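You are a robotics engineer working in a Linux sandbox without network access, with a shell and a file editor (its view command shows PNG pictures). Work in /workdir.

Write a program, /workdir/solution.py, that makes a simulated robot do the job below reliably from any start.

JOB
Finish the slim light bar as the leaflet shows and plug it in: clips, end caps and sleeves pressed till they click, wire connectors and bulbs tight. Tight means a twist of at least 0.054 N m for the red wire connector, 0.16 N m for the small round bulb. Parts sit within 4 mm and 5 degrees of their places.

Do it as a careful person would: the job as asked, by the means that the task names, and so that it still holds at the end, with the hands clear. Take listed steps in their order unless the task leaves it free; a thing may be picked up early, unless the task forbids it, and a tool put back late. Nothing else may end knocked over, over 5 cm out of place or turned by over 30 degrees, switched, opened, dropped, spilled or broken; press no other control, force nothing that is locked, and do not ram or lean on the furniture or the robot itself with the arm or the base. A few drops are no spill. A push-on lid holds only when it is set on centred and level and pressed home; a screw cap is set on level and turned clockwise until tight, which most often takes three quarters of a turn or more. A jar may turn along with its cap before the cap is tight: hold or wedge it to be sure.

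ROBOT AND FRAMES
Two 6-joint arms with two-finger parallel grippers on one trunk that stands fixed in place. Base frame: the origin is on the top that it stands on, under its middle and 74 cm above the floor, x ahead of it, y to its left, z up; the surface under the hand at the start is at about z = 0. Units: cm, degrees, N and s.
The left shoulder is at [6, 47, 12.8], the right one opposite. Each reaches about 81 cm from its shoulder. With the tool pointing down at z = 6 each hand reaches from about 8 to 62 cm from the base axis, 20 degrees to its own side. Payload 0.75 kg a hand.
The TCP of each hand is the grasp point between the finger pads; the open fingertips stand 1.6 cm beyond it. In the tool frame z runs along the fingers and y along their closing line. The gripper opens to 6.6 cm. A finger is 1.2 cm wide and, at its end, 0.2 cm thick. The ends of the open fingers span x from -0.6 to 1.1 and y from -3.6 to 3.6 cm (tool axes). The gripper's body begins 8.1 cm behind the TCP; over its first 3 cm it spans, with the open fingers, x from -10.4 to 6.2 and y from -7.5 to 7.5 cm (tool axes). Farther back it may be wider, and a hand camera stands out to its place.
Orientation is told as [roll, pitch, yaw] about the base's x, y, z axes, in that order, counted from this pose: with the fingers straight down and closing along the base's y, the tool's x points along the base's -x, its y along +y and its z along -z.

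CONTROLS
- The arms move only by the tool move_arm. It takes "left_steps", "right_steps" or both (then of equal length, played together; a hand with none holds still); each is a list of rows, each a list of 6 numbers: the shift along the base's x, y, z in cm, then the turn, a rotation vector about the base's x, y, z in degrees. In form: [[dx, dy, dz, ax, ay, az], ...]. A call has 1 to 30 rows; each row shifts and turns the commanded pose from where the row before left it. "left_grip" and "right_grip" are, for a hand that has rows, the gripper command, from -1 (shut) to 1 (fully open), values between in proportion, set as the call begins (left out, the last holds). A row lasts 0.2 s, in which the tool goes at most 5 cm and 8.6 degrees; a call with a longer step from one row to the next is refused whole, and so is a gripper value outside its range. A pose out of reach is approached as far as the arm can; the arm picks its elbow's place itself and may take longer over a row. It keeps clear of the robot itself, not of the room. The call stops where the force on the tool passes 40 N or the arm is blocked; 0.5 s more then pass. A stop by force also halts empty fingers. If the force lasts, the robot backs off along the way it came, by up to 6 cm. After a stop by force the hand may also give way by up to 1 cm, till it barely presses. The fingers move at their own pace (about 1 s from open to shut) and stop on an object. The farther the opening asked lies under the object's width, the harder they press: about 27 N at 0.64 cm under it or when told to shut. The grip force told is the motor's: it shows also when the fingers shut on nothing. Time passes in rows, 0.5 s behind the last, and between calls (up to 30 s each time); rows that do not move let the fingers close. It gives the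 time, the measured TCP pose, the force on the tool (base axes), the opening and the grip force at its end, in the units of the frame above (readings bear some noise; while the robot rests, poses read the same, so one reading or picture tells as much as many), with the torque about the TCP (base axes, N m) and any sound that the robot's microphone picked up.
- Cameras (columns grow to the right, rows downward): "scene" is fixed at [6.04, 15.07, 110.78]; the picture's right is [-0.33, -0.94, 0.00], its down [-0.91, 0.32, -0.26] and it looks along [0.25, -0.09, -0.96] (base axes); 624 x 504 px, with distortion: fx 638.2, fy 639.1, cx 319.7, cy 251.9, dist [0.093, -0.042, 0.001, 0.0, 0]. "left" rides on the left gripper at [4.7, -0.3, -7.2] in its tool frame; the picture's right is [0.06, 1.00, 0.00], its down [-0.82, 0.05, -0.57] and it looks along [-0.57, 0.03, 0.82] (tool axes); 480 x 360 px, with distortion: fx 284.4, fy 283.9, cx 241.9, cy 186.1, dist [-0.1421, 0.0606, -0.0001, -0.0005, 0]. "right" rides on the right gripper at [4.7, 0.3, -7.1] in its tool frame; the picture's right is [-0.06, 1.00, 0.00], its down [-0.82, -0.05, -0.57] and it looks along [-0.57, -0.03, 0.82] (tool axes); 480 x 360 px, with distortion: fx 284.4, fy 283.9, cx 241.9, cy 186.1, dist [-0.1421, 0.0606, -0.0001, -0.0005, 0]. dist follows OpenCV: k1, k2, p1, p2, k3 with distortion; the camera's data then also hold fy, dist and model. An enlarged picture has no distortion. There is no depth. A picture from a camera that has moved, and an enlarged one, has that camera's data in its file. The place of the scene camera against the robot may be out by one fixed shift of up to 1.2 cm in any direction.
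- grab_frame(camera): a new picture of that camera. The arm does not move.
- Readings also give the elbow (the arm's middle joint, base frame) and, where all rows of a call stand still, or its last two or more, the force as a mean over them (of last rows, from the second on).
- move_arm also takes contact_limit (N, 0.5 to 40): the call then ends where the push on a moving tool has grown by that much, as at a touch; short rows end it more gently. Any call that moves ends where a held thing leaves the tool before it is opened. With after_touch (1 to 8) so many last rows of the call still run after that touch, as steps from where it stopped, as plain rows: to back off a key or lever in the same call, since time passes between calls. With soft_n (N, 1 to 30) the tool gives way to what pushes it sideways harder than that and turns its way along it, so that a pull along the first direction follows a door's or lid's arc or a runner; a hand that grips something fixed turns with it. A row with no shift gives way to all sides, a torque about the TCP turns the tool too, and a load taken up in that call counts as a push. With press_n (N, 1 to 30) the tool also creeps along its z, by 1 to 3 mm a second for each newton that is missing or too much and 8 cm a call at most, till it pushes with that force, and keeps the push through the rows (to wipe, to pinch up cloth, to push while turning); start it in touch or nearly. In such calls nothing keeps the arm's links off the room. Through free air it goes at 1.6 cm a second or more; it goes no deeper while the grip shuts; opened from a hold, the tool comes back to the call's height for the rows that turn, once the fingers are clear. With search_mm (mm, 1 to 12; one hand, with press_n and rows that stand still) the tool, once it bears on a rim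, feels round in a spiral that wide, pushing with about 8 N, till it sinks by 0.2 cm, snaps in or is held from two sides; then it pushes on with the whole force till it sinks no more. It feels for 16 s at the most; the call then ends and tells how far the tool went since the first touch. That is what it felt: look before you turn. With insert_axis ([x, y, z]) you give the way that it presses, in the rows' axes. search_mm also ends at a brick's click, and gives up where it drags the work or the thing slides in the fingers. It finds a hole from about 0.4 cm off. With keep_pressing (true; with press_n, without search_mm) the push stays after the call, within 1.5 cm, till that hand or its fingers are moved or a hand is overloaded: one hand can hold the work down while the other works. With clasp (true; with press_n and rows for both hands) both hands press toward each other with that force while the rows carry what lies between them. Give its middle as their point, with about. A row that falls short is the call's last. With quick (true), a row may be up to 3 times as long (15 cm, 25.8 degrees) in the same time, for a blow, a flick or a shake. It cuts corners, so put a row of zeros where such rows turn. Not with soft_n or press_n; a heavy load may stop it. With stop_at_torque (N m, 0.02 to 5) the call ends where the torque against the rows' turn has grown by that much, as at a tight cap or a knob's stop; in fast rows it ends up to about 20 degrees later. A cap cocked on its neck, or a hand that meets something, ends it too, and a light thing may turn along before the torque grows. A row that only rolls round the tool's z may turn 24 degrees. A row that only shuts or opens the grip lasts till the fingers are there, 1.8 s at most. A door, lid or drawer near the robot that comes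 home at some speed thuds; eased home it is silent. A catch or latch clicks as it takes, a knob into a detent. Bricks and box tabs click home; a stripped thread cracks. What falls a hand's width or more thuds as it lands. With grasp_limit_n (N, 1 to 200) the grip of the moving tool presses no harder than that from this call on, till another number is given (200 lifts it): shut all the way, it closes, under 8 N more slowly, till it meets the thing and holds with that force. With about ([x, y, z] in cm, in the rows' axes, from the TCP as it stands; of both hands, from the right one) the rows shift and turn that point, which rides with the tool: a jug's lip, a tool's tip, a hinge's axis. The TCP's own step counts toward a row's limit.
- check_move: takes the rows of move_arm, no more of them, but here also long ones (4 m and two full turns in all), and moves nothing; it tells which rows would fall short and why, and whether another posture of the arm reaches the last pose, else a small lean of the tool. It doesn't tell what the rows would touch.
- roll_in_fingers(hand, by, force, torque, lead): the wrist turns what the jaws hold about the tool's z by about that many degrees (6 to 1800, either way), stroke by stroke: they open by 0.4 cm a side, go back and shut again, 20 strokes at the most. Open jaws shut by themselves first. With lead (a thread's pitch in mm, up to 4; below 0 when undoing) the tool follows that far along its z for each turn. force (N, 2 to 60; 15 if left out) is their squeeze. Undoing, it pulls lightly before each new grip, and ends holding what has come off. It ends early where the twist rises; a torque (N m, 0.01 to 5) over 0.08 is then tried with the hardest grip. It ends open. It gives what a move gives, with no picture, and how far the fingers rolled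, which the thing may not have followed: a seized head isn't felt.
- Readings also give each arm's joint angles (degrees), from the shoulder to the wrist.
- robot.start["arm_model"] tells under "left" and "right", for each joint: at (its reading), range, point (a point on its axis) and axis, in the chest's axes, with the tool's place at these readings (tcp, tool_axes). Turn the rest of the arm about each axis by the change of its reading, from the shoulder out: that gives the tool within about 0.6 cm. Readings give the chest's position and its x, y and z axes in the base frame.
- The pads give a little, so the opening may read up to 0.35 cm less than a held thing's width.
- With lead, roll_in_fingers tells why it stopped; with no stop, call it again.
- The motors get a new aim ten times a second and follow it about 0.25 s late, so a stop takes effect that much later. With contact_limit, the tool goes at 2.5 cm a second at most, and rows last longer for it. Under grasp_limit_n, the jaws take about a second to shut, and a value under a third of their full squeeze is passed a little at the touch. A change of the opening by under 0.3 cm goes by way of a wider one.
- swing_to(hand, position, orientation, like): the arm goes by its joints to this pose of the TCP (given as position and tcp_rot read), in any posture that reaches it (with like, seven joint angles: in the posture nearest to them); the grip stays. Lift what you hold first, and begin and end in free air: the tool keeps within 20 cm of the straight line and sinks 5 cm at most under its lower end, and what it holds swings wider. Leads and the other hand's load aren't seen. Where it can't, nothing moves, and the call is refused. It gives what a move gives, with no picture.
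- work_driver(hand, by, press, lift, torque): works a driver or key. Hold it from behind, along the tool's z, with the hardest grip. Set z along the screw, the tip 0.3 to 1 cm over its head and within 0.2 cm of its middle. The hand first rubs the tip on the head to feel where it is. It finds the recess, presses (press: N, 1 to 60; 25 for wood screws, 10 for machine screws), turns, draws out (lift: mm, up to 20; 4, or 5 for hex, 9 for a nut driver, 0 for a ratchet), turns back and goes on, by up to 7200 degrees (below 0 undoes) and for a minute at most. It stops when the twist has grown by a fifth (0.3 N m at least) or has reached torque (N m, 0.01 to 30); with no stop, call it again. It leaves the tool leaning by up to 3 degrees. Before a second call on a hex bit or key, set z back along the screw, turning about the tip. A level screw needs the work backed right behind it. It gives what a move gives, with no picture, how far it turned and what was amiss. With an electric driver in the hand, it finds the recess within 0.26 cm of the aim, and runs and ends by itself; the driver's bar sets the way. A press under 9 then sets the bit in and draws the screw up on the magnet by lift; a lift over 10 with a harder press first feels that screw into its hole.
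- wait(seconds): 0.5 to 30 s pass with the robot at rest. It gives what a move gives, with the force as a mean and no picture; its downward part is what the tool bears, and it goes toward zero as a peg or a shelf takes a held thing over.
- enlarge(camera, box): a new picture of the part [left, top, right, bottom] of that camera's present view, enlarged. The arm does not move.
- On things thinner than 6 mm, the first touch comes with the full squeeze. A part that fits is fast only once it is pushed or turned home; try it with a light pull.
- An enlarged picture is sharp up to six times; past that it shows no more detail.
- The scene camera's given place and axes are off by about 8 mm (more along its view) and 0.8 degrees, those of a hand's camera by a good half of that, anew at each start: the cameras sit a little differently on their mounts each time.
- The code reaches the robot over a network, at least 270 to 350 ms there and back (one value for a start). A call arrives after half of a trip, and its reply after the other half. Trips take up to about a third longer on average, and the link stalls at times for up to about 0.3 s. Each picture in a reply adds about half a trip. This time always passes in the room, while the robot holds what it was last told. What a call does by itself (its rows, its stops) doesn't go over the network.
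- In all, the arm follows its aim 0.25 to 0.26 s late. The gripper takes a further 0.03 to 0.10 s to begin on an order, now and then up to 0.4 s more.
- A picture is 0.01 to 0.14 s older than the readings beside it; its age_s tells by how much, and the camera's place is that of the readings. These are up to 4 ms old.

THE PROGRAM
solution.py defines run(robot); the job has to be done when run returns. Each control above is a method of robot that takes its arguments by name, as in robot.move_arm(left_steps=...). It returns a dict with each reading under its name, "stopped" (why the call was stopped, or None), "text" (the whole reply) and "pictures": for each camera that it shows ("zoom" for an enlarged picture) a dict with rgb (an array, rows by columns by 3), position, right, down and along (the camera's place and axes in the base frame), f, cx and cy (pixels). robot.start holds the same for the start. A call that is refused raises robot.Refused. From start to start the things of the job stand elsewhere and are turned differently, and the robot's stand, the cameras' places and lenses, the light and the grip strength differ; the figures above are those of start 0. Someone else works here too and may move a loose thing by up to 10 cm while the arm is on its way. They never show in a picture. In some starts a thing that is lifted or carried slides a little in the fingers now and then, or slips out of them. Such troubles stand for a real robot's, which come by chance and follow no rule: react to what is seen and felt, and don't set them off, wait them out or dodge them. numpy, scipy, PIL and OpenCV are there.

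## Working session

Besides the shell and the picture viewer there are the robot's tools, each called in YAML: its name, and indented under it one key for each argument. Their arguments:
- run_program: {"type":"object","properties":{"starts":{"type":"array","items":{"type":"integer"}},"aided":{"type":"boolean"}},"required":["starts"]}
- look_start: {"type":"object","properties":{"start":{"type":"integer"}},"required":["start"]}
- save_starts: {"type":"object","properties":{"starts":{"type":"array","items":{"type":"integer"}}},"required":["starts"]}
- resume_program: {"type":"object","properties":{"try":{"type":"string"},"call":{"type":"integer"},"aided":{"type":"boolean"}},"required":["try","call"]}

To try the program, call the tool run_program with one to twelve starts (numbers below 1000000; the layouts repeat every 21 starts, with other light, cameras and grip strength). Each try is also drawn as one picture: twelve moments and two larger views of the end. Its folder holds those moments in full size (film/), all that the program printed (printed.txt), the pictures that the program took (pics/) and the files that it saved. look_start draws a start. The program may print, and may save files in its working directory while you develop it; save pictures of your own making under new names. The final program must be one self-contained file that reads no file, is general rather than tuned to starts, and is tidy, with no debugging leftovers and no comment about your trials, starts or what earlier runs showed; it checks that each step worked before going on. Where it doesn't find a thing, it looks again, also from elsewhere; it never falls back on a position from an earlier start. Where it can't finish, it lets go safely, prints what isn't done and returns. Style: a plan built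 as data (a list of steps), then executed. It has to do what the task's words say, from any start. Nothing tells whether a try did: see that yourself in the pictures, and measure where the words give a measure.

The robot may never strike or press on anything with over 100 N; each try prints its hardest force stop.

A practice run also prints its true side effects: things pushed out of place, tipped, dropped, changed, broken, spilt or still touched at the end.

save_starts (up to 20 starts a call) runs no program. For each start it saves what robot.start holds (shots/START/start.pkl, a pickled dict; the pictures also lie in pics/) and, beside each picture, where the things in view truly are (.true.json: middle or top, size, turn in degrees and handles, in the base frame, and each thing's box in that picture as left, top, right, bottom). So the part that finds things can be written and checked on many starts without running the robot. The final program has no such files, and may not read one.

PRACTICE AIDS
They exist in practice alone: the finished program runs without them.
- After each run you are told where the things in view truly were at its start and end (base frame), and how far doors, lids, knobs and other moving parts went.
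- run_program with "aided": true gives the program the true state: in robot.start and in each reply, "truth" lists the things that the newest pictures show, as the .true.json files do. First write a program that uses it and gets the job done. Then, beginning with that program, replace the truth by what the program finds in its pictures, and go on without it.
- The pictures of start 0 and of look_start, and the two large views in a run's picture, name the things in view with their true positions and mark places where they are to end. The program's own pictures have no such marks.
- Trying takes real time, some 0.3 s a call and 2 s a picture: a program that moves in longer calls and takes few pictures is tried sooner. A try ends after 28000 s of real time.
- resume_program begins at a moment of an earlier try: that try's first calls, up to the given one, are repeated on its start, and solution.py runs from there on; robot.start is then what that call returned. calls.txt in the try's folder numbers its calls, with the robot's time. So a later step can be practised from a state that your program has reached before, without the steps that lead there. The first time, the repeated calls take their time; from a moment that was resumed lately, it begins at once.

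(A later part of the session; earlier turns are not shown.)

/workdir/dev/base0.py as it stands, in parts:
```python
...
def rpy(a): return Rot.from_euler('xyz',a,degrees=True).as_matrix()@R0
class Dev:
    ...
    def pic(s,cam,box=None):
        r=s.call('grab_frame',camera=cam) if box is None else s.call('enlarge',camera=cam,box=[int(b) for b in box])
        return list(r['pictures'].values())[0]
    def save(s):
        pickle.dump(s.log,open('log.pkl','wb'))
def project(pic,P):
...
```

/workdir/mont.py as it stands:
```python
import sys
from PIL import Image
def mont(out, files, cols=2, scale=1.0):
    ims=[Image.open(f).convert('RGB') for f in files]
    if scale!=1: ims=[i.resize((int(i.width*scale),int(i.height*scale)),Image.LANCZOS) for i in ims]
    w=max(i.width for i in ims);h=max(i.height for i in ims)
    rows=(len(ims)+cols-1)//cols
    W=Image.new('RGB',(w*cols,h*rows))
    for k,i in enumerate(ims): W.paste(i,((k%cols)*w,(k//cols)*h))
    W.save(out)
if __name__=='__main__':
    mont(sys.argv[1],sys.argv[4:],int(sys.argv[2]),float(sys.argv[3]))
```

run_program:
  starts: [0,3,4,17]
  aided: true

```text
start 0: the program ran to its end; ended at 344 s after 216 calls; force stops 0; side effects: none; picture: runs/006_start0/film.png
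truly, at the start (base frame, cm): brass cover middle [22.2, 0.8, 2.2], turned 91.0 degrees; yellow cord clip middle [18.5, 34.2, 1.0], turned 158.0 degrees; red wire connector middle [15.9, 13.4, 1.2], turned -175.0 degrees; black end cap middle [42.7, 33.4, 2.7], turned 101.0 degrees; yellow cord clip middle [30.3, 26.0, 1.9], turned -90.0 degrees; red wire connector middle [29.8, 23.0, 2.1], turned 94.0 degrees; brass sleeve middle [48.2, -7.4, 2.0], turned -109.0 degrees; small round bulb middle [43.3, 40.5, 4.0], turned -109.0 degrees; brass sleeve middle [45.8, -15.2, 2.0], turned -90.0 degrees; small round bulb middle [48.0, 23.2, 4.9], turned -160.0 degrees; brass sleeve middle [45.8, -23.5, 2.0], turned -90.0 degrees; small round bulb middle [46.7, 14.3, 4.9], turned 106.0 degrees; brass sleeve middle [45.8, -31.8, 2.0], turned -90.0 degrees; small round bulb middle [49.2, 5.2, 4.9], turned -11.0 degrees; light bar plug middle [23.6, -32.9, 1.7], turned 180.0 degrees; light bar kit board middle [36.3, -3.5, 1.2], turned -90.0 degrees
truly, at the end (base frame, cm): brass cover middle [22.2, 0.8, 2.2], turned 91.0 degrees; yellow cord clip middle [18.5, 34.2, 1.0], turned 158.0 degrees; red wire connector middle [15.9, 13.4, 1.2], turned -175.0 degrees; black end cap middle [42.7, 33.4, 2.7], turned 101.0 degrees; yellow cord clip middle [30.3, 26.0, 1.9], turned -90.0 degrees; red wire connector middle [29.8, 23.0, 2.1], turned 94.0 degrees; black end cap middle [50.4, -37.6, 2.7], turned 65.0 degrees; brass sleeve middle [48.2, -7.4, 2.0], turned -109.0 degrees; small round bulb middle [43.3, 40.5, 4.0], turned -109.0 degrees; brass sleeve middle [45.8, -15.2, 2.0], turned -90.0 degrees; small round bulb middle [48.0, 23.2, 4.9], turned -160.0 degrees; brass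 sleeve middle [45.8, -23.5, 2.0], turned -90.0 degrees; small round bulb middle [46.7, 14.3, 4.9], turned 106.0 degrees; brass sleeve middle [45.8, -31.8, 2.0], turned -90.0 degrees; small round bulb middle [49.2, 5.2, 4.9], turned -11.0 degrees; light bar plug middle [23.6, -32.9, 1.7], turned 180.0 degrees

start 3: the program ran to its end; ended at 331 s after 216 calls; force stops 0; side effects: none; picture: runs/006_start3/film.png
truly, at the start (base frame, cm): brass cover middle [25.8, 8.5, 2.7], turned -90.0 degrees; yellow cord clip middle [28.6, 53.3, 1.0], turned -31.0 degrees; red wire connector middle [26.6, 47.6, 1.2], turned -62.0 degrees; black end cap middle [36.4, 39.5, 2.7], turned 103.0 degrees; yellow cord clip middle [30.3, 36.0, 1.9], turned -90.0 degrees; red wire connector middle [15.0, 20.9, 1.2], turned 117.0 degrees; brass sleeve middle [45.8, 3.1, 2.0], turned -90.0 degrees; small round bulb middle [45.8, 35.6, 4.9], turned -90.0 degrees; brass sleeve middle [45.8, -5.2, 2.0], turned -90.0 degrees; small round bulb middle [54.9, 36.3, 4.0], turned -164.0 degrees; brass sleeve middle [45.8, -13.5, 2.0], turned -90.0 degrees; small round bulb middle [15.1, 27.9, 4.0], turned 49.0 degrees; brass sleeve middle [45.2, -24.8, 2.0], turned -24.0 degrees; small round bulb middle [45.8, 10.7, 4.9], turned -90.0 degrees; light bar plug middle [23.6, -22.9, 1.7], turned 180.0 degrees; light bar cord middle [29.2, -24.4, 1.6]
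truly, at the end (base frame, cm): brass cover middle [25.8, 8.5, 2.7], turned -90.0 degrees; yellow cord clip middle [28.6, 53.3, 1.0], turned -31.0 degrees; red wire connector middle [26.6, 47.6, 1.2], turned -62.0 degrees; black end cap middle [36.4, 39.5, 2.7], turned 103.0 degrees; red wire connector middle [15.0, 20.9, 1.2], turned 117.0 degrees; black end cap middle [46.5, -36.0, 1.8], turned -149.0 degrees; brass sleeve middle [45.8, 3.1, 2.0], turned -90.0 degrees; small round bulb middle [45.8, 35.6, 4.9], turned -90.0 degrees; brass sleeve middle [45.8, -5.2, 2.0], turned -90.0 degrees; small round bulb middle [54.9, 36.3, 4.0], turned -164.0 degrees; brass sleeve middle [45.8, -13.5, 2.0], turned -90.0 degrees; small round bulb middle [15.1, 27.9, 4.0], turned 49.0 degrees; brass sleeve middle [45.2, -24.8, 2.0], turned -24.0 degrees; small round bulb middle [45.8, 10.7, 4.9], turned -90.0 degrees; light bar plug middle [23.6, -22.9, 1.7], turned 180.0 degrees; yellow t-shirt middle [30.0, -47.8, 3.5], its own corners (two of the hem, then the upper outer ends) [[27.3, -43.6, 0.1], [31.0, -47.6, 0.1], [27.3, -59.1, 0.1], [26.4, -50.8, 0.1]], the middle of its top edge [27.9, -51.0, 5.8], 16% lying open

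start 4: the program ran to its end; ended at 325 s after 216 calls; force stops 0; side effects: none; picture: runs/006_start4/film.png
truly, at the start (base frame, cm): brass cover middle [25.8, -1.5, 2.7], turned -90.0 degrees; yellow cord clip middle [16.2, 32.8, 1.0], turned -11.0 degrees; red wire connector middle [8.6, 14.9, 1.2], turned -116.0 degrees; black end cap middle [36.5, 44.4, 1.8], turned -88.0 degrees; yellow cord clip middle [33.6, 33.8, 1.9], turned -152.0 degrees; black end cap middle [52.0, -42.5, 1.8], turned -86.0 degrees; brass sleeve middle [47.8, -6.8, 2.0], turned -3.0 degrees; small round bulb middle [45.8, 25.6, 4.9], turned -90.0 degrees; brass sleeve middle [45.8, -15.2, 2.0], turned -90.0 degrees; small round bulb middle [60.9, 38.5, 4.0], turned 52.0 degrees; brass sleeve middle [45.8, -23.5, 2.0], turned -90.0 degrees; small round bulb middle [63.8, 23.1, 4.0], turned 41.0 degrees; brass sleeve middle [45.8, -31.8, 2.0], turned -90.0 degrees; small round bulb middle [45.4, 13.7, 4.9], turned 159.0 degrees; light bar plug middle [23.6, -32.9, 1.7], turned 180.0 degrees; slim light bar middle [35.8, -5.9, 4.4], turned -90.0 degrees
truly, at the end (base frame, cm): brass cover middle [25.8, -1.5, 2.7], turned -90.0 degrees; yellow cord clip middle [16.2, 32.8, 1.0], turned -11.0 degrees; red wire connector middle [8.6, 14.9, 1.2], turned -116.0 degrees; black end cap middle [36.5, 44.4, 1.8], turned -88.0 degrees; yellow cord clip middle [33.6, 33.8, 1.9], turned -152.0 degrees; red wire connector middle [50.0, 38.7, 1.2], turned 43.0 degrees; black end cap middle [52.0, -42.5, 1.8], turned -86.0 degrees; brass sleeve middle [47.8, -6.8, 2.0], turned -3.0 degrees; small round bulb middle [45.8, 25.6, 4.9], turned -90.0 degrees; brass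 sleeve middle [45.8, -15.2, 2.0], turned -90.0 degrees; small round bulb middle [60.9, 38.5, 4.0], turned 52.0 degrees; brass sleeve middle [45.8, -23.5, 2.0], turned -90.0 degrees; small round bulb middle [63.8, 23.1, 4.0], turned 41.0 degrees; brass sleeve middle [45.8, -31.8, 2.0], turned -90.0 degrees; small round bulb middle [45.4, 13.7, 4.9], turned 159.0 degrees; light bar plug middle [23.6, -32.9, 1.7], turned 180.0 degrees

start 17: the program ran to its end; ended at 346 s after 216 calls; force stops 0; side effects: none; picture: runs/006_start17/film.png
truly, at the start (base frame, cm): brass cover middle [25.8, -6.5, 2.7], turned -90.0 degrees; yellow cord clip middle [23.0, 22.9, 1.9], turned -90.0 degrees; red wire connector middle [17.5, -7.0, 1.2], turned -97.0 degrees; black end cap middle [44.2, 17.7, 2.7], turned -88.0 degrees; yellow cord clip middle [30.3, 21.0, 1.9], turned -90.0 degrees; red wire connector middle [37.2, 30.3, 1.2], turned 92.0 degrees; black end cap middle [58.0, -50.1, 1.8], turned 149.0 degrees; brass sleeve middle [45.8, -11.9, 2.0], turned -90.0 degrees; small round bulb middle [37.2, 36.0, 4.0], turned 94.0 degrees; brass sleeve middle [45.8, -20.2, 2.0], turned -90.0 degrees; small round bulb middle [58.4, 28.2, 4.0], turned -123.0 degrees; brass sleeve middle [45.8, -28.5, 2.0], turned -90.0 degrees; small round bulb middle [48.7, 6.1, 4.9], turned -70.0 degrees; brass sleeve middle [47.3, -50.9, 1.1], turned 152.0 degrees; small round bulb middle [45.8, -4.3, 4.9], turned -90.0 degrees; light bar plug middle [23.6, -37.9, 1.7], turned 180.0 degrees
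truly, at the end (base frame, cm): brass cover middle [25.8, -6.5, 2.7], turned -90.0 degrees; red wire connector middle [17.5, -7.0, 1.2], turned -97.0 degrees; black end cap middle [44.2, 17.7, 2.7], turned -88.0 degrees; yellow cord clip middle [30.3, 21.0, 1.9], turned -90.0 degrees; red wire connector middle [37.2, 30.3, 1.2], turned 92.0 degrees; black end cap middle [58.0, -50.1, 1.8], turned 149.0 degrees; brass sleeve middle [45.8, -11.9, 2.0], turned -90.0 degrees; small round bulb middle [37.2, 36.0, 4.0], turned 94.0 degrees; brass sleeve middle [45.8, -20.2, 2.0], turned -90.0 degrees; small round bulb middle [58.4, 28.2, 4.0], turned -123.0 degrees; brass sleeve middle [45.8, -28.5, 2.0], turned -90.0 degrees; small round bulb middle [48.7, 6.1, 4.9], turned -70.0 degrees; brass sleeve middle [47.3, -50.9, 1.1], turned 152.0 degrees; small round bulb middle [45.8, -4.3, 4.9], turned -90.0 degrees; light bar plug middle [23.6, -37.9, 1.7], turned 180.0 degrees; light bar cord middle [29.2, -39.4, 1.6]
```

```bash
cd /workdir; P=runs/006_start3/pics; python3 mont.py pics/a.png 4 1 $(ls $P/*.png | tail -n +4 | head -16)
```

```text
(no output)
```

View /workdir/pics/a.png

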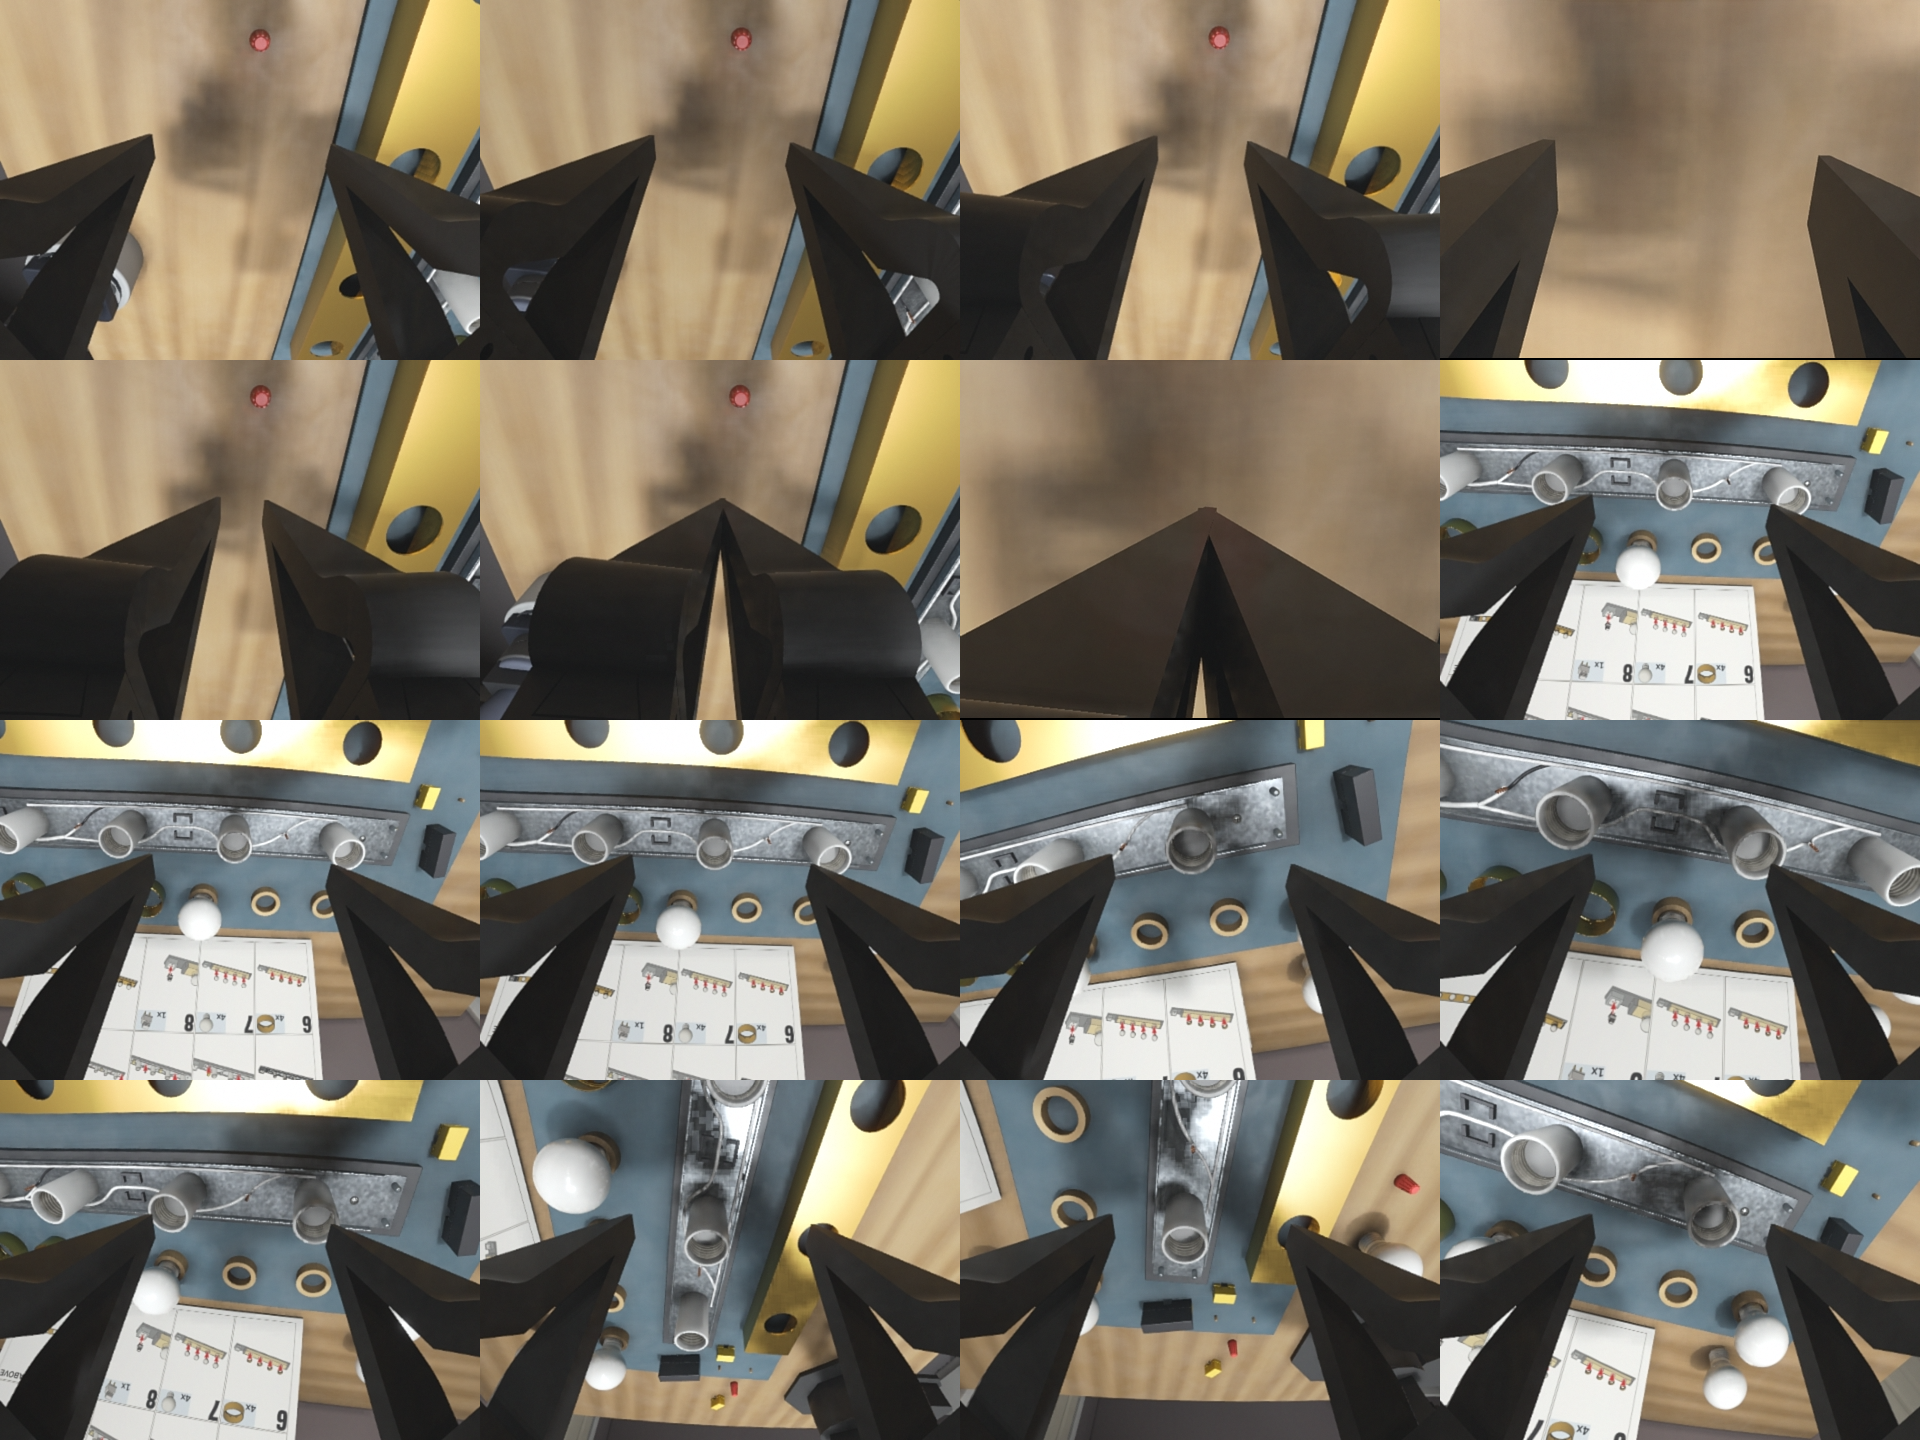

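```bash
cd /workdir/dev && cat > t.py <<'E'
exec(open('base0.py').read())
import cv2
from PIL import Image
L=pickle.load(open('../runs/006_start4/log.pkl','rb'))
P=[(e['last'],list(e['r']['pictures'].values())[0]) for e in L if e['name'] in('grab_frame','enlarge')]
ims=[]
for i in (0,2,4,5):
    im=(255*(P[i][1]['rgb']/255.)**0.5*1.6).clip(0,255).astype(np.uint8)[100:]
    print(P[i][0]['left_finger_gap'])
    ims.append(cv2.resize(im,None,fx=2,fy=2,interpolation=cv2.INTER_CUBIC))
Image.fromarray(np.vstack([np.hstack(ims[:2]),np.hstack(ims[2:])])).save('../pics/a.png')
for s in (0,3,4,17):
  L=pickle.load(open(f'../runs/006_start{s}/log.pkl','rb'))
  for h in('left','right'):
    e=[e for e in L if e['name']=='grab_frame' and e['kw']['camera']==h][3]; pic=e['r']['pictures'][h]
    R=rpy(e['last'][h+'_tcp_rot']); p=np.array(e['last'][h+'_position'])
    print(s,h,R.T@(pic['position']-p),np.round(R.T@pic['right'],3).tolist(),np.round(R.T@pic['along'],3).tolist(),pic['f'],pic['cx'],pic['cy'],pic['dist'][:2].tolist())
E
python3 t.py
```

```text
6.62
3.31
1.6
0.02
0 left [ 4.7  -0.34 -7.17] [0.061, 0.998, 0.0] [-0.574, 0.035, 0.818] 284.4 241.9 186.1 [-0.1421, 0.0606]
0 right [ 4.75  0.23 -7.17] [-0.059, 0.998, -0.001] [-0.575, -0.033, 0.818] 284.4 241.9 186.1 [-0.1421, 0.0606]
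3 left [ 4.73 -0.18 -7.19] [0.057, 0.998, 0.003] [-0.574, 0.031, 0.818] 284.4 241.9 186.1 [-0.1421, 0.0606]
3 right [ 4.7   0.31 -7.15] [-0.062, 0.998, -0.002] [-0.574, -0.034, 0.818] 284.4 241.9 186.1 [-0.1421, 0.0606]
4 left [ 4.67 -0.24 -7.18] [0.06, 0.998, -0.002] [-0.575, 0.036, 0.818] 284.4 241.9 186.1 [-0.1421, 0.0606]
4 right [ 4.69  0.29 -7.18] [-0.059, 0.998, 0.003] [-0.573, -0.036, 0.819] 284.4 241.9 186.1 [-0.1421, 0.0606]
17 left [ 4.78 -0.25 -7.15] [0.059, 0.998, -0.0] [-0.576, 0.034, 0.817] 284.4 241.9 186.1 [-0.1421, 0.0606]
17 right [ 4.77  0.3  -7.13] [-0.06, 0.998, -0.001] [-0.573, -0.033, 0.819] 284.4 241.9 186.1 [-0.1421, 0.0606]
```

View /workdir/pics/a.png

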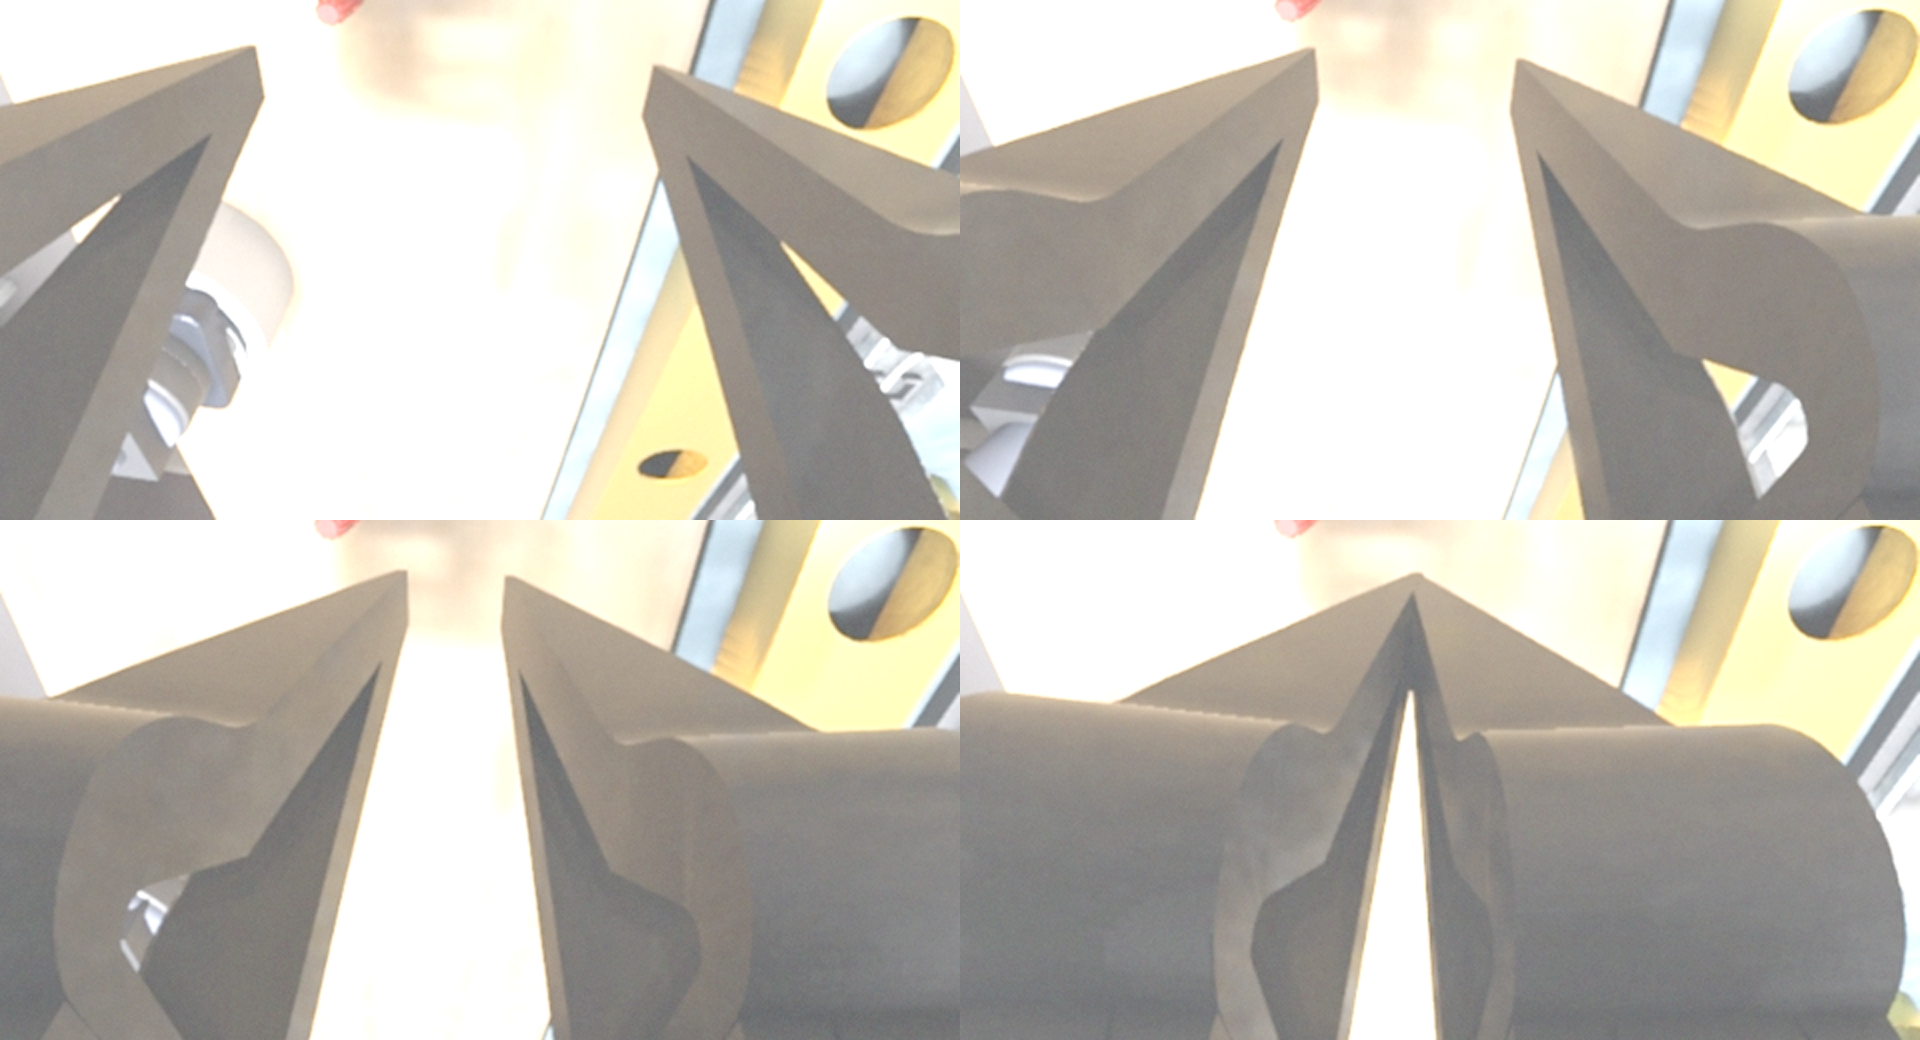

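```bash
cd /workdir/dev && cat > t.py <<'E'
exec(open('base0.py').read())
from scipy.optimize import least_squares
pic=dict(position=np.array([4.7,-0.28,-7.17]),right=np.array([0.06,0.9982,0]),along=np.array([-0.5745,0.0345,0.8178]),f=284.4,fy=283.9,cx=241.9,cy=186.1,dist=[-0.1421,0.0606,-0.0001,-0.0005,0])
pic['down']=np.cross(pic['along'],pic['right'])
pts=[('A',-1,6.62,127,123),('B',-1,6.62,132,148.5),('A',1,6.62,327,133),('B',1,6.62,321.5,158.5),('A',-1,3.31,177.5,124),('B',-1,3.31,179.5,151),('A',1,3.31,278.5,129.5),('B',1,3.31,275.5,156.5),
('A',-1,1.6,203.5,125),('B',-1,1.6,204,152),('A',1,1.6,252.5,128),('B',1,1.6,251,155),
('K',-1,3.31,75,200),('K',1,3.31,360,211),('K',-1,1.6,126,202),('K',1,1.6,307,209),('K',-1,0.02,187,204),('K',1,0.02,246,207),
('O',-1,3.31,17.5,174),('O',1,3.31,454,206),('O',-1,1.6,25,188),('O',1,1.6,409,205),('O',-1,0.02,83,190),('O',1,0.02,356,202)]
lines=[(-1,6.62,46.5,359.5),(1,6.62,378.5,359.5),(-1,3.31,118.5,359.5),(1,3.31,311.5,359.5),(-1,1.6,154.5,359.5),(1,1.6,276,359.5),(-1,.02,194,359.5),(1,0.02,238,359.5)]
ol=[(-1,6.62,0,153.5),(1,6.62,479.5,188),(-1,3.31,17.5,174),(1,3.31,454,206),(-1,1.6,25,188),(1,1.6,409,205),(-1,0.02,83,190),(1,0.02,356,202)]
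def res(x):
    V=dict(A=x[0:3],B=x[3:6],K=x[6:9]); C=np.array([x[9],x[10],-3]); O=np.array([x[11],x[12],-2.]); dy=x[13]; r=[]
    W=lambda v,s,g: np.array([v[0],s*(v[1]+g/2)+dy,v[2]])
    for n,s,g,u,v in pts:
        if n!='O': r+=list(project(pic,W(V[n],s,g))[0]-[u,v])
    t=np.linspace(0,2,2000)[:,None]
    for (a,b,LL) in((V['B'],C,lines),(V['A']+[0,0.14,0],O,ol)):
      for s,g,u,v in LL:
        uv=project(pic,W(a,s,g)*(1-t*0.8)+t*0.8*W(b,s,g)); k=np.argmin(np.linalg.norm(uv-[u,v],axis=1)); k=min(k,1998); T=uv[k+1]-uv[k]; T/=np.linalg.norm(T); e=uv[k]-[u,v]; r.append(T[0]*e[1]-T[1]*e[0])
    return r
o=least_squares(res,[.6,0,1.6,-.6,0,1.6,1.5,0.2,-2,-1.5,0.2,1.5,1.5,0]); print(o.x,np.abs(o.fun).max())
E
python3 t.py
```

```text
[ 0.99 -0.02  1.4  -0.01  0.    1.45  2.19  0.43 -4.1  -1.6   0.41  1.74  1.42 -0.47] 4.347318674064354
```

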